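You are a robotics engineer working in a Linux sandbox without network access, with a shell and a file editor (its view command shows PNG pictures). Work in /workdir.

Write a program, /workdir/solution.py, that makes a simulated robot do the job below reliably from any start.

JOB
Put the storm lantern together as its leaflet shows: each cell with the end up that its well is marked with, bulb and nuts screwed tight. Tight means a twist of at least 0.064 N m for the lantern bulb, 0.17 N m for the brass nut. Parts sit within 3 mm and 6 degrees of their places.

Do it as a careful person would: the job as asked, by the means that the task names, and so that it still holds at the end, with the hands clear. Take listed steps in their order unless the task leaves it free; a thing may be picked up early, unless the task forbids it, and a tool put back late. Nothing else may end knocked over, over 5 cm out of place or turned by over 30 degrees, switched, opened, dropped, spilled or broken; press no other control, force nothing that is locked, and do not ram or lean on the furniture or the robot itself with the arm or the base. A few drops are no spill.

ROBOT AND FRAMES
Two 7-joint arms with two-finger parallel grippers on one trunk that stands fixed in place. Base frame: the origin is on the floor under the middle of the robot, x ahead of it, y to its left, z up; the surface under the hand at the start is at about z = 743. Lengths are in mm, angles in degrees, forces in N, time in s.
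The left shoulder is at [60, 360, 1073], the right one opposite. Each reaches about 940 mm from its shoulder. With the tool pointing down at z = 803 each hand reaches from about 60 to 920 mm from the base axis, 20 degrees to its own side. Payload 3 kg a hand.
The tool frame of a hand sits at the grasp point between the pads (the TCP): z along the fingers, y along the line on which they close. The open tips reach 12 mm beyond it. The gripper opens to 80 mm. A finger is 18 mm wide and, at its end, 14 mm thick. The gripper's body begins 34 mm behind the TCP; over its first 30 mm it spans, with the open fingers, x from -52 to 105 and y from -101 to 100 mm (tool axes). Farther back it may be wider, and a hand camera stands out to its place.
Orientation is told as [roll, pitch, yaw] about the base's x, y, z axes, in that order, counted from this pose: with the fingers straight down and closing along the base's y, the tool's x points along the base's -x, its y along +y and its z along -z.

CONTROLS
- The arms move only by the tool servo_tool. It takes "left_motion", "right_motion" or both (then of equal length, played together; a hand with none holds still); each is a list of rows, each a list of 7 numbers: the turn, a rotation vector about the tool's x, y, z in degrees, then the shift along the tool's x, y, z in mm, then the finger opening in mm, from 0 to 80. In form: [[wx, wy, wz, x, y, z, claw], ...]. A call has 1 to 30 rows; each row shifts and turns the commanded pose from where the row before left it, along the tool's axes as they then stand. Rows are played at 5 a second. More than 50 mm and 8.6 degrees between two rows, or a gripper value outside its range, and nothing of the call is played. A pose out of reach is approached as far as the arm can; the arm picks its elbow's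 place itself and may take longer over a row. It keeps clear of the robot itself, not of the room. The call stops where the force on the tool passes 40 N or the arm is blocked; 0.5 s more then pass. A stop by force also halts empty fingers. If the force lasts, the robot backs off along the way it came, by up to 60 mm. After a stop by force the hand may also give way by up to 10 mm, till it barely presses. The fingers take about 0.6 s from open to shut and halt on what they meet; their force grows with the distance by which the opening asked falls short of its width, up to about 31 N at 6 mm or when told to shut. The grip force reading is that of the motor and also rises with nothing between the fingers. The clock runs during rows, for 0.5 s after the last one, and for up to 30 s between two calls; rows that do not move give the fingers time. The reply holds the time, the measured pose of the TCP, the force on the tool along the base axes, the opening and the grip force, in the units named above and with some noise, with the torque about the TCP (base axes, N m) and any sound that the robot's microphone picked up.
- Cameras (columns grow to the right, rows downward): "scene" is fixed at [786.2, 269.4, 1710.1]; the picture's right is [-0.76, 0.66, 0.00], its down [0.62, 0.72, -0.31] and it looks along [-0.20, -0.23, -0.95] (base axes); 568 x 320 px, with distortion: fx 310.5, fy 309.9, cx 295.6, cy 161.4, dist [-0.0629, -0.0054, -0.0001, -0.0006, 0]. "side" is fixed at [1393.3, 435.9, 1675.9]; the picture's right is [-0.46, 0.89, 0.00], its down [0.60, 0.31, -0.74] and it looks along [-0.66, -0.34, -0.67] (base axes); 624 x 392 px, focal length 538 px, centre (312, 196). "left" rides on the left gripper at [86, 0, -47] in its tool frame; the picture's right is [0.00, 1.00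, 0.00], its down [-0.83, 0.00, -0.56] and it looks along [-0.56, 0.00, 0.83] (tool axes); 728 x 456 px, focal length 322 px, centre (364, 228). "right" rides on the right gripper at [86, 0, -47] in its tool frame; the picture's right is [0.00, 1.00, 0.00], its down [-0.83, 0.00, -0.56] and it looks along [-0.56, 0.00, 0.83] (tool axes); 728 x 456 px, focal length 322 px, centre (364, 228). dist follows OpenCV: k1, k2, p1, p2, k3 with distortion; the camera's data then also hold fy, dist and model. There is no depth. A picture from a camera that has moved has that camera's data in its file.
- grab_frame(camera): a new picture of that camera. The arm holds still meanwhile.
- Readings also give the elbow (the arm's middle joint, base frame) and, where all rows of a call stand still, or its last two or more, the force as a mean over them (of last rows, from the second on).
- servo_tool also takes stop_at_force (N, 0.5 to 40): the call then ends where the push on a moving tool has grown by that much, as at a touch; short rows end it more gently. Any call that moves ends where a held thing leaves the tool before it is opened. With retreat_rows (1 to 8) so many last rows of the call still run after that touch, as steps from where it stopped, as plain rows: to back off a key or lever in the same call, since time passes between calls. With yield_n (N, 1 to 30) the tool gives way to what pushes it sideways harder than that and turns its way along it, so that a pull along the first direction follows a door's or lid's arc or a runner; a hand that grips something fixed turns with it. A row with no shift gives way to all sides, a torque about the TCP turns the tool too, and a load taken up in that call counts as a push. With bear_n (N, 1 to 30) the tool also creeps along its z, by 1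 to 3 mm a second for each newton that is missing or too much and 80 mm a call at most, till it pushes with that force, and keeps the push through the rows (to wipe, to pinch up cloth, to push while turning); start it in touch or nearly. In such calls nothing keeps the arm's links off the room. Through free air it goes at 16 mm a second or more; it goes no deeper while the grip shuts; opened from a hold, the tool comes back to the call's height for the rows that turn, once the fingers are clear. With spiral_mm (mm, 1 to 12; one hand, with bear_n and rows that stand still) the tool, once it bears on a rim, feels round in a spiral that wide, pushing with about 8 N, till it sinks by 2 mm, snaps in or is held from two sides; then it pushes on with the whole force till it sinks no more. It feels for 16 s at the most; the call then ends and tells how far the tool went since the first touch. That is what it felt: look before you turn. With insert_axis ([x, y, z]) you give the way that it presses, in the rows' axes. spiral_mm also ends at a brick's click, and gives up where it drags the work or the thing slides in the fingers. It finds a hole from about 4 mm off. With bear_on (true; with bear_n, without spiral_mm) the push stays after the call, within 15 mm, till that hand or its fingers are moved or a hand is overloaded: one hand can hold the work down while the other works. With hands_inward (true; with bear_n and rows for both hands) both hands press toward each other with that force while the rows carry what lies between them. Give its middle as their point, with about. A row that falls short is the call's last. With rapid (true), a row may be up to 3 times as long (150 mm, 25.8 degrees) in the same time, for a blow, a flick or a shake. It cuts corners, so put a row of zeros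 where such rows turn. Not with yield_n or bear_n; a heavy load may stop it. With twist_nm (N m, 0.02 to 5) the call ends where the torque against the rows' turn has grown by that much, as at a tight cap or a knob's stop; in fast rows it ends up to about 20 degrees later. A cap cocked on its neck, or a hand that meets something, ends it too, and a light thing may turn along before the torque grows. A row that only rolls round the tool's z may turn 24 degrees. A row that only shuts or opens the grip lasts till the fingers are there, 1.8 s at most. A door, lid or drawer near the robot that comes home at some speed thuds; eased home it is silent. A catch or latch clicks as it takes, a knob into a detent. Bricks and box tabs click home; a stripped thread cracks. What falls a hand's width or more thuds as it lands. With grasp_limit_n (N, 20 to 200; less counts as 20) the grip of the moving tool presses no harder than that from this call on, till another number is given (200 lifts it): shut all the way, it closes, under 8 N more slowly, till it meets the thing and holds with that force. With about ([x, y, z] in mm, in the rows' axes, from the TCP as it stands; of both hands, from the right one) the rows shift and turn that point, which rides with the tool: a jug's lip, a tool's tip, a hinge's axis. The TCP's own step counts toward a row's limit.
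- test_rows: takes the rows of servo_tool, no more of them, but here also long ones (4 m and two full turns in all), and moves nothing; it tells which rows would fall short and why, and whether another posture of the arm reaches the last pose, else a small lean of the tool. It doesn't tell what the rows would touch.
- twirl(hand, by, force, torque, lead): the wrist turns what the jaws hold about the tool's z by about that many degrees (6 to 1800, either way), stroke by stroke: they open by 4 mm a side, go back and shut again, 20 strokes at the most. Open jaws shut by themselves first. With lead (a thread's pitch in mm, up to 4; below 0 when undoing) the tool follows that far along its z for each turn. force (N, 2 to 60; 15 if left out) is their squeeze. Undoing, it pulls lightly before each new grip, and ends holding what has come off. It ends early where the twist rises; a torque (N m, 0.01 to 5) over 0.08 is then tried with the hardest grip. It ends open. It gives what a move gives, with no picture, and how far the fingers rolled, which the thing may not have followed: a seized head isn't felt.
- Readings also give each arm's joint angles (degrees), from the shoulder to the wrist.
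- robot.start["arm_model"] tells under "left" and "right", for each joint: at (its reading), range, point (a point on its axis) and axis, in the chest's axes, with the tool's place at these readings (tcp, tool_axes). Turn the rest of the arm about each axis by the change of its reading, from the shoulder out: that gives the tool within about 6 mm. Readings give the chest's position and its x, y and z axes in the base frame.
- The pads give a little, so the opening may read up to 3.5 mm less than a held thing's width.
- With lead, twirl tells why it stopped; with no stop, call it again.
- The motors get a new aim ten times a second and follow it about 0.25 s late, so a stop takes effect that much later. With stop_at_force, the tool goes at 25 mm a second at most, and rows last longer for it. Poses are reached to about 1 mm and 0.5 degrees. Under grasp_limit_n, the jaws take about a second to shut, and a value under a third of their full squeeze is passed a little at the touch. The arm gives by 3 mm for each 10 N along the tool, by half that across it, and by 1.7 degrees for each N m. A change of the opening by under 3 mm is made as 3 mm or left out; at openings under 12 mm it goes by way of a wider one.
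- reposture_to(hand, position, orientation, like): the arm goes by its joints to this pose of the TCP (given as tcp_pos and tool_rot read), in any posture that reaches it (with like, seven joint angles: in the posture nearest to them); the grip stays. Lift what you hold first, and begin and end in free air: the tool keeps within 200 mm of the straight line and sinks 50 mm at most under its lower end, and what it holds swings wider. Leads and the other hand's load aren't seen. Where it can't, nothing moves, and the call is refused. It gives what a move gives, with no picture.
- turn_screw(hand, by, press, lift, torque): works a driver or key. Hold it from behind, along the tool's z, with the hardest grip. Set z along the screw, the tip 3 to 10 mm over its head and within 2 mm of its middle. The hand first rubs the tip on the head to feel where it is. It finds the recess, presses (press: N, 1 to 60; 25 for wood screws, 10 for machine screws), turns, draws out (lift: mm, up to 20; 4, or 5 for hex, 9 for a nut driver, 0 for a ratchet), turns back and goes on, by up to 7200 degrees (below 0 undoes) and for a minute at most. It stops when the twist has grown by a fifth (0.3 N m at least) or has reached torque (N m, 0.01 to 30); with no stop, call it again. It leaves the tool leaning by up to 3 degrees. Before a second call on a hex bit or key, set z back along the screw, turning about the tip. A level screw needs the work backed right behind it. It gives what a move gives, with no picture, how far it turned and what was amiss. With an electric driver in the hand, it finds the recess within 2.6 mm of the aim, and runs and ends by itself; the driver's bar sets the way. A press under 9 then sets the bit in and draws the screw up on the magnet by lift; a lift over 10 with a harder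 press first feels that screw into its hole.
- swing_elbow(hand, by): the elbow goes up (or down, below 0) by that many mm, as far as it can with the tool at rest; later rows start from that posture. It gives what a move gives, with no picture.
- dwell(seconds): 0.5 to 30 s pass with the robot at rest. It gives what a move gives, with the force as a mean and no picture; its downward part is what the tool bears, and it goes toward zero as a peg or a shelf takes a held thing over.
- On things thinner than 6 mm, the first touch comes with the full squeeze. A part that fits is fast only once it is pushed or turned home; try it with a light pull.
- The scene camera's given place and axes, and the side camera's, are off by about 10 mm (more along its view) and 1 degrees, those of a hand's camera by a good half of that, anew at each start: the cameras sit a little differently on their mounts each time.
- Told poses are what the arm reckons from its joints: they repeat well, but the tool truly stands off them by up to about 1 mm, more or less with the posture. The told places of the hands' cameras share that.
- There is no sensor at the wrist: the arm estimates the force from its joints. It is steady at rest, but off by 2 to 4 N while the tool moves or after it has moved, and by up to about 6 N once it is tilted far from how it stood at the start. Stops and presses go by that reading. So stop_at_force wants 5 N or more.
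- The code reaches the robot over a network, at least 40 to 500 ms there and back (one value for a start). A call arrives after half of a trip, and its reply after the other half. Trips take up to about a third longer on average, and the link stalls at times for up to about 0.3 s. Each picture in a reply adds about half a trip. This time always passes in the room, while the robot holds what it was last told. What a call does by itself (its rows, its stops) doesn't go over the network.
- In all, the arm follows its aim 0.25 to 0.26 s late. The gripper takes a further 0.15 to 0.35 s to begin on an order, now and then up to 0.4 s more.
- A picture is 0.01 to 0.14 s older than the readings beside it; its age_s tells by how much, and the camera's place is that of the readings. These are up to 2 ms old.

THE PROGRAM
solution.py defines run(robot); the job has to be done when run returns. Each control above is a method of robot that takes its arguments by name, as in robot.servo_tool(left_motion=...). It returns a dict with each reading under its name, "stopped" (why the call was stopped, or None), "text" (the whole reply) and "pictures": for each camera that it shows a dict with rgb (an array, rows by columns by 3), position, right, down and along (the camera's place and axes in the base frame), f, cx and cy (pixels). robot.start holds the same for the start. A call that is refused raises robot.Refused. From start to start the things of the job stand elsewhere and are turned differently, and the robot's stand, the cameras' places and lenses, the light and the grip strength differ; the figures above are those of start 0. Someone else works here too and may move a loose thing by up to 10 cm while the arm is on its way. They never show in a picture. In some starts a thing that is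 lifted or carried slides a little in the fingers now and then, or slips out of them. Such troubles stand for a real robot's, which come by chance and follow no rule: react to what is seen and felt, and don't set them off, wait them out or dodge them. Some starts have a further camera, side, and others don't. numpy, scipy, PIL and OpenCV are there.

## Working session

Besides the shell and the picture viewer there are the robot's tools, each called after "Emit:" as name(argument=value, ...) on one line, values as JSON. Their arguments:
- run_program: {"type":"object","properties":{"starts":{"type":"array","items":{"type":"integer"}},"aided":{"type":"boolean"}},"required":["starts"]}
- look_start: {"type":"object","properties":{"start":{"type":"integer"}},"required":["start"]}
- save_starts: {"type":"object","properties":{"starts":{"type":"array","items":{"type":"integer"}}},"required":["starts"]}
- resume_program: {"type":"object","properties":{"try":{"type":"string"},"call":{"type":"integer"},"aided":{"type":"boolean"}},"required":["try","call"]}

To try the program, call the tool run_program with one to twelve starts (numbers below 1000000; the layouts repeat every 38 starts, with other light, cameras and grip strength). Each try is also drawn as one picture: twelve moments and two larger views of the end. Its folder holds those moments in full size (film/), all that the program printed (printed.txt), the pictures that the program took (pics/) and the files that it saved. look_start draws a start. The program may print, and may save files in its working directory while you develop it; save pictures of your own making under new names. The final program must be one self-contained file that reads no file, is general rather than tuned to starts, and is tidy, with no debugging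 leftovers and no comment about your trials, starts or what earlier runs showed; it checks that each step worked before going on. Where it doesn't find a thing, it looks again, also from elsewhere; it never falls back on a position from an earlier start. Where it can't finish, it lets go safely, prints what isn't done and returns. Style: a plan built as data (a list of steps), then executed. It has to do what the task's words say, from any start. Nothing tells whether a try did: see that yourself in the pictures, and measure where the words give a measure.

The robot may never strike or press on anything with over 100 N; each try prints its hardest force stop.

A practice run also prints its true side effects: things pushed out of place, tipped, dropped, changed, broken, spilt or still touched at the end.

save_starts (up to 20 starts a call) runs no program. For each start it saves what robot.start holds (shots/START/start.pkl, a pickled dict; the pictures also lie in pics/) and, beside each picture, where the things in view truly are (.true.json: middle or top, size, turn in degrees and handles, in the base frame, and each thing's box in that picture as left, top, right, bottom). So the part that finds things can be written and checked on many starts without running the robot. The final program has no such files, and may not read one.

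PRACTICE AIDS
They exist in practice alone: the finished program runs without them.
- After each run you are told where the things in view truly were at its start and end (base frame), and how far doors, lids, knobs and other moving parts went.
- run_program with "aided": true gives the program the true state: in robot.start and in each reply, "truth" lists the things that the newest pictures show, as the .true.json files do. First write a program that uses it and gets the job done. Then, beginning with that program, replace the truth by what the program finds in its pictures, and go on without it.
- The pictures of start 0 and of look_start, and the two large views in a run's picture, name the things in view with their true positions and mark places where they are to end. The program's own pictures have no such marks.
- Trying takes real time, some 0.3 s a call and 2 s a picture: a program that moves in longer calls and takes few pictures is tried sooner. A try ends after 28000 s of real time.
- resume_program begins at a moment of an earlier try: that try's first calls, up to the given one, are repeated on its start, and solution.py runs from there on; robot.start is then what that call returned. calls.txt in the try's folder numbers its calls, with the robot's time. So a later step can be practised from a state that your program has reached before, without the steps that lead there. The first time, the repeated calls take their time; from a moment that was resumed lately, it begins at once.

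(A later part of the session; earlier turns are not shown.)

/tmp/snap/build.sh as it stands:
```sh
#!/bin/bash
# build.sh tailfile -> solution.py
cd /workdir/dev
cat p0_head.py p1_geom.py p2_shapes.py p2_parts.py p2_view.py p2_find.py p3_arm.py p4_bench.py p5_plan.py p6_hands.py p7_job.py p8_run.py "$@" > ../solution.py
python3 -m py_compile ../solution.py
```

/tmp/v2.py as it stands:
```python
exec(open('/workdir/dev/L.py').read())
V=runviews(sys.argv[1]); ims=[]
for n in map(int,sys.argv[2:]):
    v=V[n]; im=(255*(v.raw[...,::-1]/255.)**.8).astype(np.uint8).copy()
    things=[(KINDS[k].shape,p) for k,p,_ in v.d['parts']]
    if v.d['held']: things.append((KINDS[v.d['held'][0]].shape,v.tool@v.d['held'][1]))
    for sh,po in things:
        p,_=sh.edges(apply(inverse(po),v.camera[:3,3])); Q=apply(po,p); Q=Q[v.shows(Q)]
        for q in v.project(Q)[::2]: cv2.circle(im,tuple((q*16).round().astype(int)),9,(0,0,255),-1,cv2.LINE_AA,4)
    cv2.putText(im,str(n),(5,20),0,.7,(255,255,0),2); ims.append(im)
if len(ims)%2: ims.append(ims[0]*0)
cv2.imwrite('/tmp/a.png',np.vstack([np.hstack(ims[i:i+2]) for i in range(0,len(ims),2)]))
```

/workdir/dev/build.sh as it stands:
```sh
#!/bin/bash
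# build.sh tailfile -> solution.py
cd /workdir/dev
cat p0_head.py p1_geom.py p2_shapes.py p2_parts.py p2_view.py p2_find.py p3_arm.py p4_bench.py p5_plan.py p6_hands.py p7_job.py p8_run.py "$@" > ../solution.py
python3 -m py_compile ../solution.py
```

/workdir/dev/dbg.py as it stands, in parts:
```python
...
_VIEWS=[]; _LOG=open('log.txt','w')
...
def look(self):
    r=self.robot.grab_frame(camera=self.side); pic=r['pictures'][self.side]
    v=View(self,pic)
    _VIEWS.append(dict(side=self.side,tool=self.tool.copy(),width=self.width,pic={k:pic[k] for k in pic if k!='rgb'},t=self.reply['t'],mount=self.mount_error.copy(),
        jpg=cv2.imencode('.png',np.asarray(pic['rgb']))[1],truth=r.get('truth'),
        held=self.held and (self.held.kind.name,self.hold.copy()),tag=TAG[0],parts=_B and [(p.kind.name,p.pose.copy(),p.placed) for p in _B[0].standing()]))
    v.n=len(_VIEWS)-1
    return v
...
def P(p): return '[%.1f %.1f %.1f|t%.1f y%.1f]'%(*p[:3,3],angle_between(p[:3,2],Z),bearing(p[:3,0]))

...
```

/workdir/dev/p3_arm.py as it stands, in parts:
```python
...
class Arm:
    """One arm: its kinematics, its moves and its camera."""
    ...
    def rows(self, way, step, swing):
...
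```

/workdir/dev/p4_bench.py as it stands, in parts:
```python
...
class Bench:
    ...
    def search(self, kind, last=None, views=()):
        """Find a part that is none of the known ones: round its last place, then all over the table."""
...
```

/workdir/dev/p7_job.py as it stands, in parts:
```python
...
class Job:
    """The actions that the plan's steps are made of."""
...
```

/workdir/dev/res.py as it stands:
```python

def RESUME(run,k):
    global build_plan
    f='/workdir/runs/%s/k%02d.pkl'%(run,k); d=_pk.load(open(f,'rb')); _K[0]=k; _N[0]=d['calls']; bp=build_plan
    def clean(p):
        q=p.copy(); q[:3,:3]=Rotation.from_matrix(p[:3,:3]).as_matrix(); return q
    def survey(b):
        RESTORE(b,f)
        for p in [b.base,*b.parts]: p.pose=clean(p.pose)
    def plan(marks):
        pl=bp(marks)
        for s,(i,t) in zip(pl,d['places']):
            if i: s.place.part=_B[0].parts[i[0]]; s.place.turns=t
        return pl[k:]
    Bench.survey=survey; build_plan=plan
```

```bash
cd /workdir; cat > /tmp/s.py <<'E'
import re,sys,glob,numpy as np
for f in sorted(glob.glob('/workdir/runs/%s_start*/log.txt'%sys.argv[1])):
    step='';rows={}
    for l in open(f):
        if ' STEP ' in l: step=l.split('STEP ')[1].split(' k')[0]
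        m=re.search(r'stroke .*turns ([\d.]+) \[(.*?)\] \[(.*?)\]',l)
        if m: rows.setdefault(step,[]).append([float(x) for x in m[2].split()]+[float(x) for x in m[3].split()])
        if ' short ' in l: rows.setdefault(step+'S',[]).append([0]*6)
    print(f.split('/')[-2])
    for k,v in rows.items():
        if k.startswith('run') and k[-1]!='S':
            v=np.array(v); print('  ',k[8:14],'short',len(rows.get(k+'S',[])),'x',' '.join('%.1f'%x for x in v[:,0]),'| y %.1f'%v[:,1].mean(),'F',' '.join('%.0f'%x for x in np.hypot(v[:,3],v[:,4])))
E
python3 /tmp/s.py 040; sed -n 292,345p runs/040_start45/log.txt | cut -c1-250
```

```text
040_start40
   first  short 1 x 0.5 0.5 0.4 0.7 0.4 0.3 1.4 1.0 1.0 0.6 1.0 0.9 0.7 1.5 1.5 1.2 1.2 1.5 | y 0.0 F 2 2 4 2 6 6 5 6 4 5 8 6 4 5 7 7 7 6
   second short 0 x 0.2 0.2 -0.1 -0.0 -0.1 0.1 -0.2 0.1 -0.2 0.1 -0.2 0.2 0.0 0.3 0.3 0.3 0.2 -0.1 | y 0.0 F 5 4 6 5 5 6 7 6 8 6 6 3 4 4 5 3 3 4
040_start41
   first  short 0 x -0.1 0.2 0.3 0.2 -0.2 -0.1 -0.0 0.1 -0.1 -0.3 -0.3 -0.0 -0.0 -0.1 -0.2 -0.5 0.1 -0.4 | y 0.4 F 3 1 3 3 3 2 3 3 2 3 1 2 1 1 2 3 2 2
   second short 0 x 0.3 -0.2 0.0 -0.1 -0.4 -0.6 -0.3 -0.4 0.0 -0.3 -0.2 -0.8 -0.2 -0.9 -1.0 -0.4 -1.1 -0.5 | y -0.2 F 5 1 1 4 1 2 1 2 1 2 2 3 3 1 2 2 2 3
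040_start42
   first  short 0 x -0.4 -0.5 -0.3 -0.2 -0.1 -0.2 -0.5 -0.5 -0.0 0.0 -0.2 0.0 0.6 0.2 0.2 -0.3 0.1 -0.1 | y 0.3 F 1 1 1 0 1 0 3 4 2 0 1 1 4 5 1 4 4 2
   second short 2 x -0.8 -1.0 -0.8 -0.5 -0.9 -1.1 -1.4 -1.3 -1.6 -1.7 -1.8 -1.6 -2.1 -1.7 -3.3 -0.8 -2.2 -1.9 | y 0.5 F 5 4 2 3 2 3 3 3 2 4 4 4 4 4 4 4 3 7
040_start43
   first  short 0 x -0.1 -0.3 -0.3 -0.5 -0.5 -0.4 -0.2 -0.5 -0.4 -0.4 -0.1 -0.1 0.3 -0.2 -0.2 -0.1 -0.1 0.5 | y 0.0 F 1 0 1 1 1 1 2 2 2 3 1 2 3 2 4 3 2 2
   second short 1 x -0.3 -0.3 -0.3 -0.5 -0.5 -0.6 -0.6 -0.7 -0.7 -0.7 -1.0 -0.6 -1.2 -1.8 -1.0 -1.2 -1.0 -0.7 | y -0.3 F 1 2 2 2 1 2 2 3 3 3 2 3 3 4 4 2 2 3
040_start44
   first  short 4 x 0.9 0.3 1.1 1.6 1.8 1.3 2.0 3.0 2.6 0.8 1.5 0.8 6.1 0.7 1.0 0.4 0.9 0.7 | y 0.5 F 3 6 3 5 5 6 5 3 6 6 6 8 17 2 4 2 2 4
   second short 4 x -0.9 -2.2 -1.6 -2.6 -1.9 -2.9 -1.9 -0.6 -2.1 -2.0 -2.5 -1.3 -2.4 -1.4 -2.1 -0.1 -1.8 -1.8 | y 0.6 F 1 4 5 5 2 2 4 7 4 5 3 6 4 5 3 5 4 5
040_start45
   first  short 5 x 1.0 1.5 1.8 1.5 2.6 3.0 1.9 2.7 2.1 2.9 0.9 2.5 0.0 0.0 0.3 0.1 0.2 1.1 | y 0.3 F 3 3 5 7 6 7 6 6 10 8 8 10 5 4 5 1 7 3
040_start47
   first  short 0 x 0.1 0.6 0.6 0.5 0.6 0.4 0.2 0.1 0.3 1.2 0.6 0.4 0.9 1.1 1.4 0.9 0.8 0.7 | y -0.7 F 3 4 2 6 3 2 3 4 2 4 2 4 6 4 4 4 4 4
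   second short 1 x -0.1 -0.1 -0.1 -0.3 -0.6 -0.6 -1.4 -0.7 -0.7 -0.8 -1.1 -1.4 -1.1 -1.0 -1.0 -0.8 -0.7 -1.4 | y -0.6 F 4 3 1 4 1 4 4 7 2 5 6 6 4 4 3 2 6 5
040_start64
   first  short 2 x 0.9 1.7 1.5 1.7 1.6 1.5 1.9 1.7 2.0 1.0 1.9 2.6 1.3 -0.0 2.6 1.3 1.1 1.7 0.4 1.4 0.7 | y 0.1 F 3 4 5 5 4 3 5 8 5 4 5 3 6 4 4 4 2 1 2 1 1
   second short 0 x -0.1 -0.3 -0.2 -0.6 -0.7 -0.8 -0.9 -1.0 -0.6 -0.8 -2.0 -1.0 -1.9 -3.0 -2.3 -1.4 -2.3 -1.2 | y -0.1 F 3 4 3 3 3 4 2 5 3 3 5 4 5 5 5 4 6 4
040_start70
   first  short 1 x 0.0 -0.2 -0.0 0.0 0.3 0.3 0.3 0.8 0.4 1.0 1.2 1.5 1.6 2.0 1.9 1.7 2.0 1.5 | y 0.3 F 2 2 1 2 3 4 5 6 3 6 4 4 6 5 6 6 7 7
   second short 1 x -0.4 -0.5 -1.2 -0.9 -0.7 -1.1 -1.3 -1.6 -1.7 -1.9 -2.3 -2.4 -2.7 -2.3 -2.4 -0.8 -2.3 -0.2 | y -0.1 F 4 3 1 3 4 1 4 1 1 3 2 4 2 4 4 4 3 2
040_start72
   first  short 0 x -0.2 -0.2 0.2 -0.2 -0.1 -0.2 -0.2 0.1 -0.2 0.0 0.0 -0.4 -0.1 0.1 -0.2 -0.4 -0.1 -0.2 | y -0.0 F 4 2 1 2 2 2 1 4 5 3 3 2 5 3 1 1 3 1
   second short 1 x -0.6 -1.5 -1.2 -1.0 -0.2 -0.8 -1.5 -1.7 -1.2 -1.4 -1.8 -1.6 -1.2 -1.7 -1.7 -1.3 -0.7 -0.9 | y -0.2 F 3 2 4 5 5 8 4 5 5 3 3 6 7 3 4 5 2 6
040_start73
   first  short 1 x -0.2 -0.1 -0.2 -0.0 -0.2 -0.2 -0.1 -0.1 0.4 0.3 -0.1 -0.3 -0.1 -0.1 -0.1 -0.7 0.0 0.1 | y -0.0 F 4 6 1 1 1 1 2 1 1 2 2 3 1 2 1 1 2 5
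   second short 0 x -0.0 -0.3 -0.2 -0.4 -0.4 -0.7 -0.7 -0.9 -0.0 -0.9 -0.4 -0.8 -0.7 -0.8 -0.9 -0.5 -0.5 -0.7 | y -0.5 F 5 2 3 3 3 4 3 4 6 2 3 5 4 1 2 2 3 1
040_start99
   first  short 1 x -0.5 0.0 0.4 0.1 0.3 0.9 0.6 1.8 1.5 1.6 1.5 2.1 2.1 1.4 1.6 1.8 1.7 0.4 | y 0.8 F 1 5 3 3 3 5 4 4 4 6 5 4 6 6 6 4 5 4
   second short 0 x -0.7 -0.6 -1.0 -1.0 -1.0 -1.4 -1.3 -1.5 -1.9 -2.1 -2.5 -1.8 -1.8 -3.0 -2.3 -1.0 -3.2 0.6 | y -0.8 F 1 3 3 2 4 4 3 5 4 3 5 5 5 5 8 4 7 7
1013 #108 went left [29, 29, 0, 96, 0, 55, -6] [651.1 37.0 948.8|t179.5 y145.6] 0.73
1015 #109 lantern lost 0.17
1015 #109 TROUBLE the lantern does not show where it stood @ sight_lantern:1145 < rise_seen:1832 < look_in:1851 < recover:1859 < attempt:2081
1022 #109 went left [-7, -44, 0, 134, 0, 90, -7] [369.7 400.3 1230.4|t179.8 y180.0] 0.58
1026 #109 went right [23, 36, 1, 71, 12, 89, 20] [657.9 -51.6 1029.2|t159.9 y-177.5] 0.29
1028 #110 went right [28, 26, 0, 87, 14, 82, 23] [593.2 -18.0 1030.0|t159.3 y-177.3] 0.19
1029 #111 went right [24, 44, -1, 58, 12, 106, 23] [643.8 -61.8 1028.3|t149.9 y180.0] 0.47
1029 #112 seek lantern 0.6 [658.8 4.2 744.3|t0.1 y106.4]
1038 #112 went right [-7, -44, 0, 135, 0, 89, -7] [370.1 -400.0 1229.7|t179.6 y-179.9] 0.32
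1042 #112 went left [26, 25, 2, 102, -1, 52, 18] [641.1 63.8 949.5|t179.8 y170.4] 0.54
1045 #113 lantern [-0.53 -0.15 -0.11] [659.1 3.8 744.2|t0.1 y106.1] 0.65 4
1045 #113 inspect brass nut 0.67 1.28 0.94
1048 #113 went left [25, 23, 2, 100, -1, 56, 17] [642.2 64.0 979.7|t179.9 y169.9] 0.69
1048 #114 lantern [-0.23 -0.07 -0.12] [659.3 3.6 744.1|t0.2 y106.2] 0.62 4
1051 #115 lantern [ 0.39  0.   -0.39] [659.1 3.9 743.7|t0.1 y106.2] 0.63 4
1054 #116 lantern [0.09 0.22 0.35] [658.9 3.9 744.1|t0.2 y106.2] 0.6 4
1062 #116 stroke 128 128 lvl 0.46 slack -0.04 end -0.11 turns 4.62 [2.000e-02 9.300e-01 2.271e+01] [-4.4 -2.6  2.8] 24.0 
1069 #116 stroke 128 128 lvl 0.46 slack -0.08 end -0.03 turns 4.98 [ 0.04  0.61 22.01] [-4.4 -0.9  0.8] 24.0 
1077 #116 stroke 128 129 lvl 0.46 slack -0.07 end -0.05 turns 5.33 [ 0.32  0.52 21.51] [-3.4  3.   2.5] 23.5 
1084 #116 stroke 42 42 lvl 0.46 slack -0.09 end 0.07 turns 5.45 [ 0.09  0.07 20.62] [-1.1  0.6  1. ] 23.8 
1096 #116 stroke 110 110 lvl 0.40 slack -0.08 end -0.13 turns 5.76 [ 0.17  0.36 21.61] [-4.5  4.9  1.6] 24.0 
1107 #116 stroke 70 70 lvl 0.40 slack -0.06 end -0.08 turns 5.95 [ 1.15 -0.24 20.72] [0.1 3.4 1.5] 24.0 
1110 #117 lantern [0.38 0.18 0.2 ] [658.6 4.3 744.3|t0.2 y105.8] 0.69 4
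1110 #117 inspect brass nut 0.64 -0.67 0.33
1110 #117 STEP set the second nut on its rod k17 call 647
1110 #117 route brass nut left [685.6 220.4 742.7|t0.0 y0.0] 7.38 24.2 False False
1116 #117 went left [13, 23, -1, 105, 1, 51, 87] [685.7 220.3 948.3|t179.9 y-104.9] 0.71
1116 #118 pick look brass nut [685.7 220.5 742.6|t0.0 y-0.0] 0.53
1123 #119 pick look brass nut [685.5 220.9 742.0|t0.0 y-0.0] 0.58
1127 #119 closed brass nut 23.8 39.3 [-0.8 -0.2  1.2]
1129 #120 regard brass nut [-0.43 -0.04  0.73] [ 0.02  0.08 -0.01] 0.34
1129 #120 regard brass nut [-2.6   0.05  2.79] [ 0.93 -7.97  0.13] 0.46
1133 #120 went left [33, 48, 1, 58, 1, 82, 23] [674.1 -55.8 982.4|t172.2 y169.9] 0.22
1133 #121 lantern [-0.03 -0.6  -0.23] [659.2 4.4 744.0|t0.1 y105.9] 0.68 4
1134 #122 regard brass nut [-0.46 -0.    0.27] [ 0.1  -0.88  0.03] 0.4
1134 #122 regard brass nut [-1.07  0.03  0.72] [ 0.43 -0.03  0.12] 0.41
1134 #122 TROUBLE it does not show how the brass nut sits in the fingers @ regard:1619 < approach:1752 < enter:1789 < start_thread:1935 < attempt:2082
1138 #122 went left [33, 48, 1, 58, 1, 82, 23] [674.2 -55.1 982.4|t172.3 y169.9] 0.4
1138 #123 lantern [ 0.01 -0.16 -0.03] [659.4 4.5 744.0|t0.1 y106.0] 0.7 4
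1139 #124 regard brass nut [-0.14  0.04  0.11] [ 0.03 -1.53 -0.01] 0.4
1139 #124 regard brass nut [-2.    0.05  1.85] [-0.53 -1.76 -0.19] 0.47
1139 #124 lantern [-0.06  0.3  -0.39] [659.1 4.3 743.6|t0.1 y106.0] 0.67 4
1142 #125 regard brass nut [-0.29 -0.07  0.12] [ 0.02 -0.07  0.07] 0.48
1142 #125 lantern [-0.04 -0.22  0.  ] [659.3 4.3 743.6|t0.1 y106.1] 0.62 4
1146 #125 down 10.5 stopped in row 9 (left hand):  13.57 [0.6 0.5 1.5]
1148 #125 run on 13.37 [-0.8  1.6  3.5] None
1152 #125 run on 13.39 [-0.8  1.8  5.5] None
1156 #125 run on 13.38 [-0.6 -1.7  4.7] None
1159 #125 run on 13.37 [-1.3  1.   5.2] None
1163 #125 run on 13.39 [ 0.3 -0.2  4.3] None
1163 #125 TROUBLE the brass nut does not get down to its thread @ start_thread:1946 < attempt:2082
1168 #125 went left [32, 49, 3, 55, 1, 84, 23] [673.8 -54.8 983.9|t170.6 y169.7] 0.89
1168 #126 lantern [-0.06 -0.3   0.31] [659.6 4.4 743.9|t0.0 y105.9] 0.69 4
1171 #127 regard brass nut [-0.02 -0.01 -0.04] [ 0.03 -0.02  0.02] 0.46
```

```bash
cd /workdir/dev; python3 /tmp/v2.py 040_start45 106 108 109 113
```

```text
(no output)
```

View /tmp/a.png

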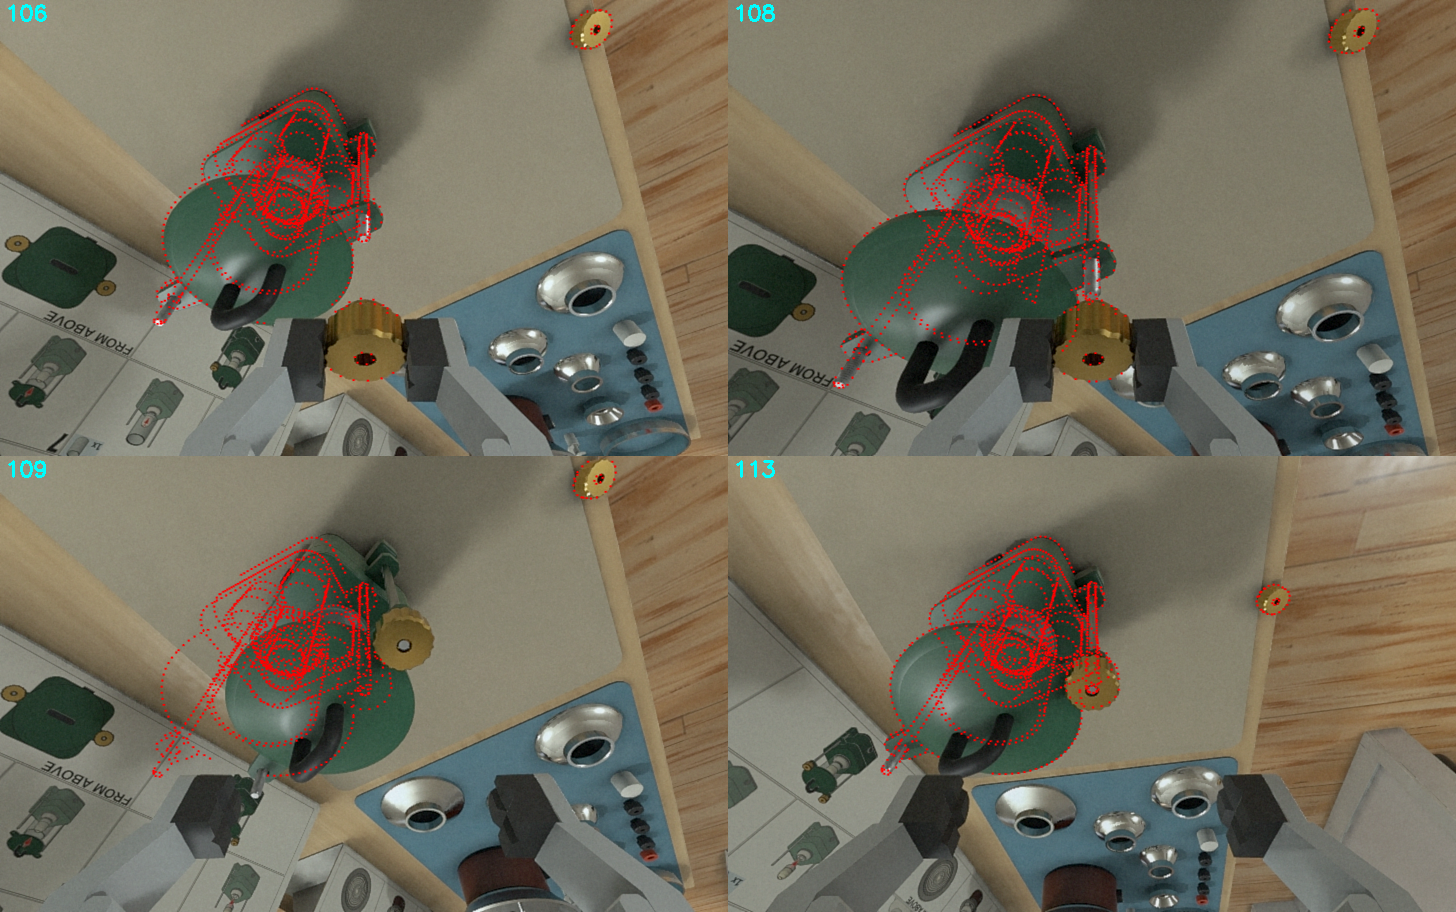

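```bash
cd /workdir/dev; cat > t11.py <<'E'
RESUME('040_start45',16)
def TRUE(*a): return ''
_play=Arm.play; _ON=[0]
def play(s,rows,**k):
    r=_play(s,rows,**k)
    if _ON[0]:
        keep=s.reply; s.look(); T=_VIEWS[-1]['truth'] or []
        print('  ','roll%4.0f'%sum(x[2] for x in rows),'op%3.0f'%rows[-1][6],'w%.1f'%s.width,P(s.tool),np.round(s.force,0),[(t['name'][-4:],t['centre'],t['yaw'],t['tilt']) for t in T if t['name'] in('brass nut','lantern base','lantern hood') and t['centre'][2]>800],file=_LOG,flush=True)
    return r
Arm.play=play
_st=Job.stroke; _C=[0]
def stroke(s,*a):
    _ON[0]=1; _C[0]+=1
    if _C[0]>13: raise SystemExit
    r=_st(s,*a); _ON[0]=0; return r
Job.stroke=stroke
E
./build.sh dbg.py res.py t11.py
```

```text
(no output)
```

Emit:
resume_program(try="040_start45", call=509, aided=true)

```text
start 45: the program ran to its end; ended at 1053 s after 180 calls; force stops 0; side effects: none; picture: runs/041_start45/film.png
truly, at the start (base frame, mm): lantern base middle [642.0, -23.0, 829.0], turned -91.0 degrees; lantern cell middle [868.0, 191.0, 774.0], turned -134.0 degrees; lantern cell middle [805.0, 120.0, 774.0], turned -44.0 degrees; lantern cell middle [872.0, 76.0, 774.0], turned 80.0 degrees; lantern cell middle [737.0, 110.0, 774.0], turned -66.0 degrees; battery lid middle [791.0, -36.0, 765.0], turned -179.0 degrees; reflector cone middle [623.0, 173.0, 751.0], turned 178.0 degrees; lantern globe middle [328.0, 161.0, 781.0], turned -179.0 degrees; lantern hood middle [408.0, -2.0, 770.0], turned -134.0 degrees; lantern bulb middle [655.0, 97.0, 758.0], turned -102.0 degrees; brass nut middle [686.0, 221.0, 750.0], turned 33.0 degrees; brass nut middle [540.0, 108.0, 751.0], turned 137.0 degrees; storm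 lantern leaflet middle [696.0, -329.0, 873.0], turned -169.0 degrees; spinner crank middle [750.0, -514.0, 1028.0], turned to 0.0 degrees (shut 0.0, open 360.0)
truly, at the end (base frame, mm): lantern base middle [636.0, -10.0, 829.0], turned -89.0 degrees; lantern cell middle [612.0, -33.0, 780.0], turned -160.0 degrees; lantern cell middle [659.0, -33.0, 780.0], turned -4.0 degrees; lantern cell middle [658.0, 12.0, 780.0], turned 90.0 degrees; lantern cell middle [613.0, 12.0, 780.0], turned -169.0 degrees; battery lid middle [636.0, -10.0, 813.0], turned 91.0 degrees; reflector cone middle [636.0, -11.0, 825.0], turned -21.0 degrees; lantern globe middle [636.0, -10.0, 855.0], turned -35.0 degrees; lantern hood middle [636.0, -11.0, 914.0], turned -89.0 degrees; lantern bulb middle [636.0, -10.0, 850.0], turned -36.0 degrees; brass nut middle [686.0, 221.0, 750.0], turned 33.0 degrees; brass nut middle [635.0, 52.0, 908.0], turned 94.0 degrees; large tier middle [957.0, 147.0, 756.0], turned -180.0 degrees; storm lantern leaflet middle [696.0, -329.0, 873.0], turned -169.0 degrees; largest tier middle [965.0, -73.0, 756.0], turned 180.0 degrees; small tier middle [1031.0, 43.0, 756.0], turned 180.0 degrees
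truly, parts that move: spinner crank turns from 0 (shut) to 360 (open) degrees: 0 at the start, 0 to 0 on the way, 0 at the end
Trouble as I run the first nut down: the fingers shut to 0 mm where the brass nut should be.
Trouble as I run the first nut down: the lantern does not show where it stood.
real 583 cpu 9
```

```bash
cd /workdir; sed "s/'//g; s/\.0,/,/g; s/\.0]/]/g" runs/041_start45/log.txt | cut -c1-210 | head -90
```

```text
885 #-1 STEP run the first nut down k16 call 509
   roll -35 op 32 w31.5 [651.6 38.0 926.0|t179.1 y145.6] [ 0. -1.  1.] [(base, [642, -22, 829], -98, 0), (hood, [642, -22, 914], -98, 0), ( nut, [651, 39, 912], 67, 0)]
   roll   0 op  0 w23.5 [651.7 38.3 926.1|t179.1 y145.5] [1. 1. 1.] [(base, [642, -22, 829], -98, 0), (hood, [642, -22, 914], -98, 0), ( nut, [651, 39, 912], 67, 0)]
   roll 128 op  0 w23.2 [651.6 38.4 926.1|t179.4 y17.5] [-1.  4.  1.] [(base, [643, -22, 829], -99, 0), (hood, [643, -22, 914], -99, 0), ( nut, [652, 39, 912], -60, 0)]
890 #2 stroke 128 128 lvl 0.46 slack 0.04 end -0.01 turns 0.36 [ 0.97  0.2  27.16] [-0.9  4.   1.3] 23.2 
   roll   0 op 32 w32.2 [651.5 38.4 926.0|t179.5 y17.2] [-1.  0.  2.] [(base, [643, -22, 829], -99, 0), (hood, [643, -22, 914], -99, 0), ( nut, [652, 39, 912], -60, 0)]
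   roll-128 op 32 w32.2 [651.4 37.7 925.3|t179.3 y145.8] [0. 1. 1.] [(base, [643, -22, 829], -99, 0), (hood, [643, -22, 914], -99, 0), ( nut, [652, 39, 912], -60, 0)]
   roll   0 op  0 w24.0 [652.1 39.1 925.4|t179.3 y145.8] [1. 2. 1.] [(base, [643, -22, 829], -99, 0), (hood, [643, -22, 914], -99, 0), ( nut, [652, 40, 912], -61, 0)]
   roll 128 op  0 w24.0 [652.3 39.0 925.2|t179.6 y17.4] [-3.  4.  2.] [(base, [643, -22, 829], -99, 0), (hood, [643, -22, 914], -99, 0), ( nut, [652, 39, 911], 171, 0)]
898 #6 stroke 128 128 lvl 0.46 slack -0.11 end -0.07 turns 0.71 [ 1.66 -0.41 26.26] [-2.8  4.   1.8] 24.0 
   roll   0 op 32 w32.0 [652.2 39.1 925.2|t179.6 y17] [-2. -0.  2.] [(base, [643, -22, 829], -99, 0), (hood, [643, -22, 914], -99, 0), ( nut, [652, 40, 911], 171, 0)]
   roll-128 op 32 w32.0 [651.0 36.1 925.4|t179.2 y145.7] [-1.  1.  1.] [(base, [643, -22, 829], -99, 0), (hood, [643, -22, 914], -99, 0), ( nut, [652, 40, 911], 171, 0)]
   roll   0 op 32 w32.0 [651.1 37.5 925.3|t179.6 y145.7] [-1.  0.  0.] [(base, [643, -22, 829], -99, 0), (hood, [643, -22, 914], -99, 0), ( nut, [652, 40, 911], 171, 0)]
   roll   0 op  0 w23.8 [652.0 39.4 925.4|t179.6 y145.8] [0. 2. 1.] [(base, [643, -21, 829], -99, 0), (hood, [643, -22, 914], -99, 0), ( nut, [652, 40, 911], 170, 0)]
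   roll 128 op  0 w23.5 [651.9 39.3 925.3|t179.6 y17.5] [-1.  5.  1.] [(base, [643, -21, 829], -99, 0), (hood, [643, -22, 914], -99, 0), ( nut, [652, 40, 911], 41, 0)]
907 #11 stroke 128 128 lvl 0.46 slack 0.03 end -0.01 turns 1.07 [ 1.9   0.03 26.35] [-1.3  4.9  1. ] 23.5 
   roll   0 op 32 w32.5 [651.8 39.4 925.2|t179.6 y17.4] [-1. -0.  1.] [(base, [643, -21, 829], -99, 0), (hood, [642, -22, 914], -99, 0), ( nut, [652, 40, 911], 41, 0)]
   roll-128 op 32 w32.5 [651.4 36.0 925.1|t179.6 y145.8] [1. 2. 1.] [(base, [643, -21, 829], -99, 0), (hood, [642, -22, 914], -99, 0), ( nut, [652, 40, 911], 41, 0)]
   roll   0 op 32 w32.5 [650.8 37.7 925.0|t179.7 y145.8] [1. 1. 0.] [(base, [643, -21, 829], -99, 0), (hood, [642, -22, 914], -99, 0), ( nut, [652, 40, 911], 41, 0)]
   roll   0 op  0 w23.5 [652.3 39.6 924.3|t179.6 y145.9] [2. 4. 0.] [(base, [643, -21, 829], -99, 0), (hood, [642, -22, 914], -99, 0), ( nut, [652, 40, 911], 41, 0)]
   roll 128 op  0 w23.5 [651.8 39.6 924.2|t179.5 y17.6] [-2.  4.  2.] [(base, [643, -21, 829], -99, 0), (hood, [642, -22, 914], -99, 0), ( nut, [652, 40, 910], -87, 0)]
916 #16 stroke 128 128 lvl 0.46 slack -0.09 end -0.00 turns 1.42 [ 2.18  0.17 25.25] [-1.7  4.4  2.3] 23.5 
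   roll   0 op 32 w32.5 [651.8 39.6 924.2|t179.6 y17.5] [-0. -0.  2.] [(base, [643, -21, 829], -99, 0), (hood, [642, -22, 914], -99, 0), ( nut, [652, 40, 910], -87, 0)]
   roll-128 op 32 w32.5 [650.8 35.8 924.9|t179.5 y145.4] [-0.  2.  0.] [(base, [643, -21, 829], -99, 0), (hood, [642, -22, 914], -99, 0), ( nut, [652, 40, 910], -87, 0)]
   roll  -0 op 32 w32.5 [651.2 37.3 924.8|t179.6 y145.8] [-0.  1.  1.] [(base, [643, -21, 829], -99, 0), (hood, [642, -22, 914], -99, 0), ( nut, [652, 40, 910], -87, 0)]
   roll   0 op  0 w23.5 [652.4 40.0 925.0|t179.6 y146] [2. 4. 1.] [(base, [642, -21, 829], -99, 0), (hood, [642, -21, 914], -99, 0), ( nut, [652, 41, 910], -87, 0)]
   roll 128 op  0 w23.5 [652.5 39.8 925.0|t179.4 y17.7] [0. 6. 2.] [(base, [643, -21, 829], -99, 0), (hood, [643, -22, 914], -99, 0), ( nut, [653, 40, 910], 145, 0)]
926 #21 stroke 128 128 lvl 0.46 slack -0.05 end -0.08 turns 1.78 [ 2.48 -0.49 26.05] [0.  6.1 1.7] 23.5 
   roll   0 op 32 w32.5 [652.3 40.3 924.7|t179.6 y17.5] [1. 0. 1.] [(base, [643, -20, 829], -99, 0), (hood, [643, -21, 914], -99, 0), ( nut, [653, 41, 910], 145, 0)]
   roll-128 op 32 w33.0 [651.0 36.3 923.8|t180.0 y145.6] [3. 3. 1.] [(base, [643, -20, 829], -99, 0), (hood, [643, -21, 914], -99, 0), ( nut, [653, 41, 910], 145, 0)]
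   roll   0 op 32 w32.8 [651.2 36.3 923.9|t179.5 y145.8] [1. 3. 1.] [(base, [643, -20, 829], -99, 0), (hood, [643, -21, 914], -99, 0), ( nut, [653, 41, 910], 145, 0)]
   roll   0 op 32 w32.5 [651.4 37.4 923.9|t179.2 y145.3] [0. 1. 1.] [(base, [643, -20, 829], -99, 0), (hood, [643, -21, 914], -99, 0), ( nut, [653, 41, 910], 145, 0)]
   roll   0 op  0 w24.0 [652.9 39.7 923.6|t179.3 y145.5] [3. 4. 1.] [(base, [643, -20, 829], -99, 0), (hood, [642, -21, 914], -99, 0), ( nut, [652, 41, 910], 144, 0)]
   roll 128 op  0 w24.0 [651.4 40.1 923.3|t179.4 y17.4] [-0.  6.  0.] [(base, [643, -20, 829], -99, 0), (hood, [642, -21, 914], -99, 0), ( nut, [652, 41, 910], 16, 0)]
936 #27 stroke 128 128 lvl 0.46 slack -0.14 end -0.07 turns 2.13 [ 2.61  0.63 24.35] [-0.5  5.6  0.3] 24.0 
   roll   0 op 32 w32.0 [651.3 40.4 923.1|t179.4 y17.3] [0. 0. 0.] [(base, [643, -20, 829], -99, 0), (hood, [642, -21, 914], -99, 0), ( nut, [652, 41, 910], 16, 0)]
   roll-128 op 32 w32.2 [651.6 36.2 924.5|t179.2 y145.7] [ 1.  3. -0.] [(base, [643, -20, 829], -99, 0), (hood, [642, -21, 914], -99, 0), ( nut, [652, 41, 910], 16, 0)]
   roll   0 op 32 w32.0 [651.6 36.4 923.6|t179.9 y145.2] [1. 0. 0.] [(base, [643, -20, 829], -99, 0), (hood, [642, -21, 914], -99, 0), ( nut, [652, 41, 910], 16, 0)]
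   roll  -0 op 32 w32.0 [651.2 36.8 923.8|t179.4 y145.6] [ 0. -0.  1.] [(base, [643, -20, 829], -99, 0), (hood, [642, -21, 914], -99, 0), ( nut, [652, 41, 910], 16, 0)]
   roll   0 op  0 w23.5 [652.7 39.5 923.1|t179.4 y145.8] [3. 2. 1.] [(base, [642, -20, 829], -99, 0), (hood, [641, -21, 914], -99, 0), ( nut, [651, 41, 910], 13, 0)]
   roll 128 op  0 w23.5 [650.8 40.1 922.8|t179.2 y17.8] [-2.  5.  1.] [(base, [643, -20, 829], -99, 0), (hood, [642, -21, 914], -99, 0), ( nut, [653, 41, 910], -115, 0)]
947 #33 stroke 128 128 lvl 0.46 slack -0.14 end -0.05 turns 2.49 [ 2.52  1.22 23.84] [-1.6  4.7  0.7] 23.5 
   roll   0 op 32 w32.5 [650.7 40.4 922.6|t179.2 y17.8] [-0. -0.  1.] [(base, [643, -20, 829], -99, 0), (hood, [642, -20, 914], -99, 0), ( nut, [653, 41, 909], -115, 0)]
   roll-128 op 32 w33.0 [652.2 36.0 924.7|t179.4 y145.7] [-0.  4. -0.] [(base, [643, -20, 829], -99, 0), (hood, [642, -20, 914], -99, 0), ( nut, [653, 41, 909], -114, 0)]
   roll   0 op 32 w32.8 [651.4 36.8 923.7|t180.0 y145.2] [1. 1. 2.] [(base, [643, -20, 829], -99, 0), (hood, [642, -20, 914], -99, 0), ( nut, [653, 41, 909], -114, 0)]
   roll   0 op  0 w23.5 [653.1 40.0 923.9|t179.5 y145.5] [2. 8. 3.] [(base, [642, -19, 829], -99, 0), (hood, [642, -20, 914], -99, 0), ( nut, [652, 42, 910], -114, 0)]
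   roll 128 op  0 w23.2 [651.2 39.6 924.5|t179.5 y17.5] [-1.  8.  5.] [(base, [643, -20, 829], -99, 0), (hood, [643, -21, 915], -99, 0), ( nut, [653, 41, 910], 119, 0)]
956 #38 stroke 128 128 lvl 0.46 slack -0.07 end -0.06 turns 2.85 [ 2.09  0.76 25.55] [-0.8  7.6  4.6] 23.2 
   roll   0 op 32 w32.2 [650.7 40.8 923.2|t179.8 y17.4] [ 0. -0.  1.] [(base, [642, -19, 829], -99, 0), (hood, [642, -20, 914], -99, 0), ( nut, [652, 42, 909], 119, 0)]
   roll-128 op 32 w33.0 [652.3 36.3 922.8|t179.5 y145.8] [1. 4. 1.] [(base, [642, -19, 829], -99, 0), (hood, [642, -20, 914], -99, 0), ( nut, [652, 42, 909], 124, 0)]
   roll   0 op 32 w32.8 [651.5 37.0 922.7|t179.6 y145.6] [2. 2. 1.] [(base, [642, -19, 829], -99, 0), (hood, [642, -20, 914], -99, 0), ( nut, [652, 42, 909], 128, 0)]
   roll   0 op  0 w23.5 [652.4 38.8 922.4|t179.7 y145.6] [3. 5. 1.] [(base, [642, -20, 830], -99, 1), (hood, [641, -21, 915], -99, 1), ( nut, [651, 41, 910], 129, 1)]
   roll 128 op  0 w23.5 [651.5 39.3 921.9|t179.2 y17.7] [ 0.  8. -0.] [(base, [643, -20, 829], -100, 0), (hood, [643, -21, 915], -100, 0), ( nut, [654, 40, 910], 1, 0)]
965 #43 stroke 128 128 lvl 0.46 slack -0.06 end 0.05 turns 3.20 [ 1.83  0.4  22.95] [ 0.   7.5 -0.1] 23.5 
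   roll   0 op 32 w32.5 [651.9 40.3 920.8|t179.4 y18] [-1. -0.  0.] [(base, [643, -20, 829], -100, 0), (hood, [643, -20, 914], -100, 0), ( nut, [654, 42, 909], 1, 0)]
   roll-128 op 32 w33.0 [651.8 36.5 922.5|t179.6 y145.6] [ 2.  4. -1.] [(base, [643, -19, 829], -99, 0), (hood, [642, -20, 914], -99, 0), ( nut, [652, 42, 909], 40, 0)]
   roll   0 op 32 w33.0 [651.6 36.8 922.5|t179.6 y145.5] [ 2.  3. -2.] [(base, [643, -19, 829], -99, 0), (hood, [642, -19, 914], -99, 0), ( nut, [652, 42, 909], 40, 0)]
   roll   0 op  0 w23.5 [651.3 38.5 923.5|t179.5 y145.6] [1. 6. 0.] [(base, [641, -20, 830], -98, 1), (hood, [640, -21, 915], -98, 1), ( nut, [649, 41, 911], 40, 1)]
   roll 128 op  0 w23.5 [651.5 38.3 922.8|t179.1 y17.8] [2. 7. 2.] [(base, [644, -20, 830], -100, 1), (hood, [642, -22, 915], -100, 1), ( nut, [654, 40, 910], -88, 1)]
975 #48 stroke 128 128 lvl 0.46 slack 0.05 end -0.02 turns 3.56 [ 0.85  0.26 23.86] [1.5 6.8 1.5] 23.5 
   roll   0 op 32 w32.5 [652.0 39.8 921.3|t179.1 y18.4] [-0. -1.  2.] [(base, [644, -19, 829], -100, 0), (hood, [643, -20, 914], -100, 0), ( nut, [655, 42, 908], -87, 0)]
   roll-128 op 32 w33.2 [651.7 36.8 923.5|t179.7 y145.5] [2. 5. 2.] [(base, [642, -17, 829], -97, 0), (hood, [642, -18, 914], -97, 0), ( nut, [650, 44, 909], -21, 0)]
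   roll  -0 op 32 w33.0 [651.4 37.0 923.2|t179.3 y145.5] [3. 4. 2.] [(base, [642, -17, 829], -97, 0), (hood, [642, -18, 914], -97, 0), ( nut, [650, 44, 909], -20, 0)]
   roll  -0 op 32 w33.0 [651.3 37.2 921.8|t179.6 y145.8] [1. 4. 3.] [(base, [642, -17, 829], -97, 0), (hood, [642, -18, 914], -97, 0), ( nut, [650, 44, 909], -20, 0)]
   roll   0 op  0 w23.5 [652.2 39.4 922.0|t179.6 y145.8] [2. 8. 4.] [(base, [641, -18, 830], -97, 1), (hood, [640, -19, 915], -97, 1), ( nut, [648, 43, 910], -20, 1)]
   roll 128 op  0 w23.5 [651.7 40.6 921.7|t179.4 y17.9] [2. 8. 3.] [(base, [645, -17, 830], -101, 1), (hood, [645, -19, 915], -101, 1), ( nut, [657, 43, 910], -148, 1)]
985 #54 stroke 128 128 lvl 0.46 slack -0.03 end -0.11 turns 3.91 [ 3.15  0.39 22.75] [1.9 8.5 3. ] 23.5 
   roll   0 op 32 w32.5 [652.1 42.3 920.4|t179.6 y18.3] [-0. -0.  1.] [(base, [645, -17, 829], -101, 0), (hood, [645, -17, 914], -101, 0), ( nut, [657, 44, 908], -147, 0)]
   roll-128 op 32 w33.0 [650.8 36.5 922.2|t179.3 y145.4] [-1.  7.  2.] [(base, [640, -13, 829], -94, 0), (hood, [640, -14, 914], -94, 0), ( nut, [644, 48, 909], -98, 0)]
   roll  -0 op 32 w32.8 [651.0 36.7 922.1|t179.6 y145.3] [-4.  6.  3.] [(base, [640, -13, 829], -94, 0), (hood, [641, -14, 914], -94, 0), ( nut, [644, 48, 909], -98, 0)]
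   roll  -0 op 32 w32.8 [650.5 37.4 921.7|t179.5 y145.5] [-4.  6.  3.] [(base, [640, -13, 829], -93, 0), (hood, [640, -13, 914], -93, 0), ( nut, [643, 49, 908], -98, 0)]
992 #58 short left [0.98 0.14 0.28] [-0.11 -0.04 -0.09] [20.6 31.4  9.3 96.9 -6.  52.7 -2.3] [ 2.862e+01  3.106e+01  0.000e+00  9.693e+01 -6.000e-02  5.247e+01
 -5.750e+00] 01, 0.0002, 1]]
   roll   0 op  0 w0.0 [651.1 34.9 920.0|t179.5 y145.5] [-1. -0.  1.] [(base, [636, -11, 829], -89, 0), (hood, [636, -10, 914], -89, 0), ( nut, [635, 51, 908], -137, 0)]
   roll   0 op 36 w35.5 [652.5 36.6 922.8|t179.5 y145.6] [1. 4. 6.] [(base, [636, -11, 829], -89, 0), (hood, [636, -11, 914], -89, 0), ( nut, [635, 51, 908], -137, 0)]
995 #60 TROUBLE the fingers shut to 0 mm where the brass nut should be @ shut_on:1538 < stroke:1957 < stroke:2195 < screw:1976 < run_down:1984 < attempt:2082
   roll   0 op 36 w36.0 [650.7 34.4 950.9|t179.6 y145.5] [-0. -0.  1.] [(base, [636, -11, 829], -89, 0), (hood, [636, -11, 914], -89, 0), ( nut, [635, 51, 908], -137, 0)]
   roll   0 op 80 w79.8 [650.5 34.5 951.0|t179.6 y145.4] [-0.  0.  2.] [(base, [636, -11, 829], -89, 0), (hood, [636, -11, 914], -89, 0), ( nut, [635, 51, 908], -137, 0)]
1001 #62 went left [29, 29, 0, 96, 0, 55, -6] [651.2 37.7 949.6|t179.6 y145.4] 0.7
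   roll   0 op 80 w79.8 [651.8 37.4 978.9|t179.6 y145.5] [1. 0. 0.] [(base, [636, -11, 829], -89, 0), (hood, [636, -11, 914], -89, 0), ( nut, [635, 51, 908], -137, 0)]
   roll   0 op 80 w79.8 [651.8 37.3 978.9|t179.6 y145.5] [1. 0. 0.] [(base, [636, -11, 829], -89, 0), (hood, [636, -11, 914], -89, 0), ( nut, [635, 51, 908], -137, 0)]
1004 #65 lantern lost 0.28
1004 #65 TROUBLE the lantern does not show where it stood @ sight_lantern:1145 < rise_seen:1832 < look_in:1851 < recover:1859 < attempt:2081
   roll   0 op 80 w79.8 [651.7 37.4 1009.5|t179.6 y145.5] [-0.  0. -1.] [(base, [636, -11, 829], -89, 0), (hood, [636, -11, 914], -89, 0), ( nut, [635, 51, 908], -137, 0)]
1012 #66 went left [-7, -44, 0, 134, 0, 89, -7] [370.5 399.2 1229.7|t179.9 y-179.9] 0.99
1016 #66 went right [23, 36, 1, 71, 12, 89, 20] [658.1 -50.6 1029.4|t159.7 y-177.4] 1.1
1017 #67 went right [28, 26, 0, 87, 15, 83, 23] [593.4 -18.2 1030.2|t159.1 y-177.1] 0.47
1019 #68 went right [24, 43, -1, 58, 12, 106, 23] [643.4 -62.0 1027.8|t150.3 y179.9] 0.41
1019 #69 seek lantern 0.64 [635.5 -10.9 744.0|t0.2 y90.6]
   roll   0 op 80 w79.8 [369.9 400.1 1229.8|t179.9 y-179.9] [ 0. -0.  0.] [(base, [636, -11, 829], -89, 0), (hood, [636, -11, 914], -89, 0), ( nut, [635, 51, 908], -137, 0)]
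```

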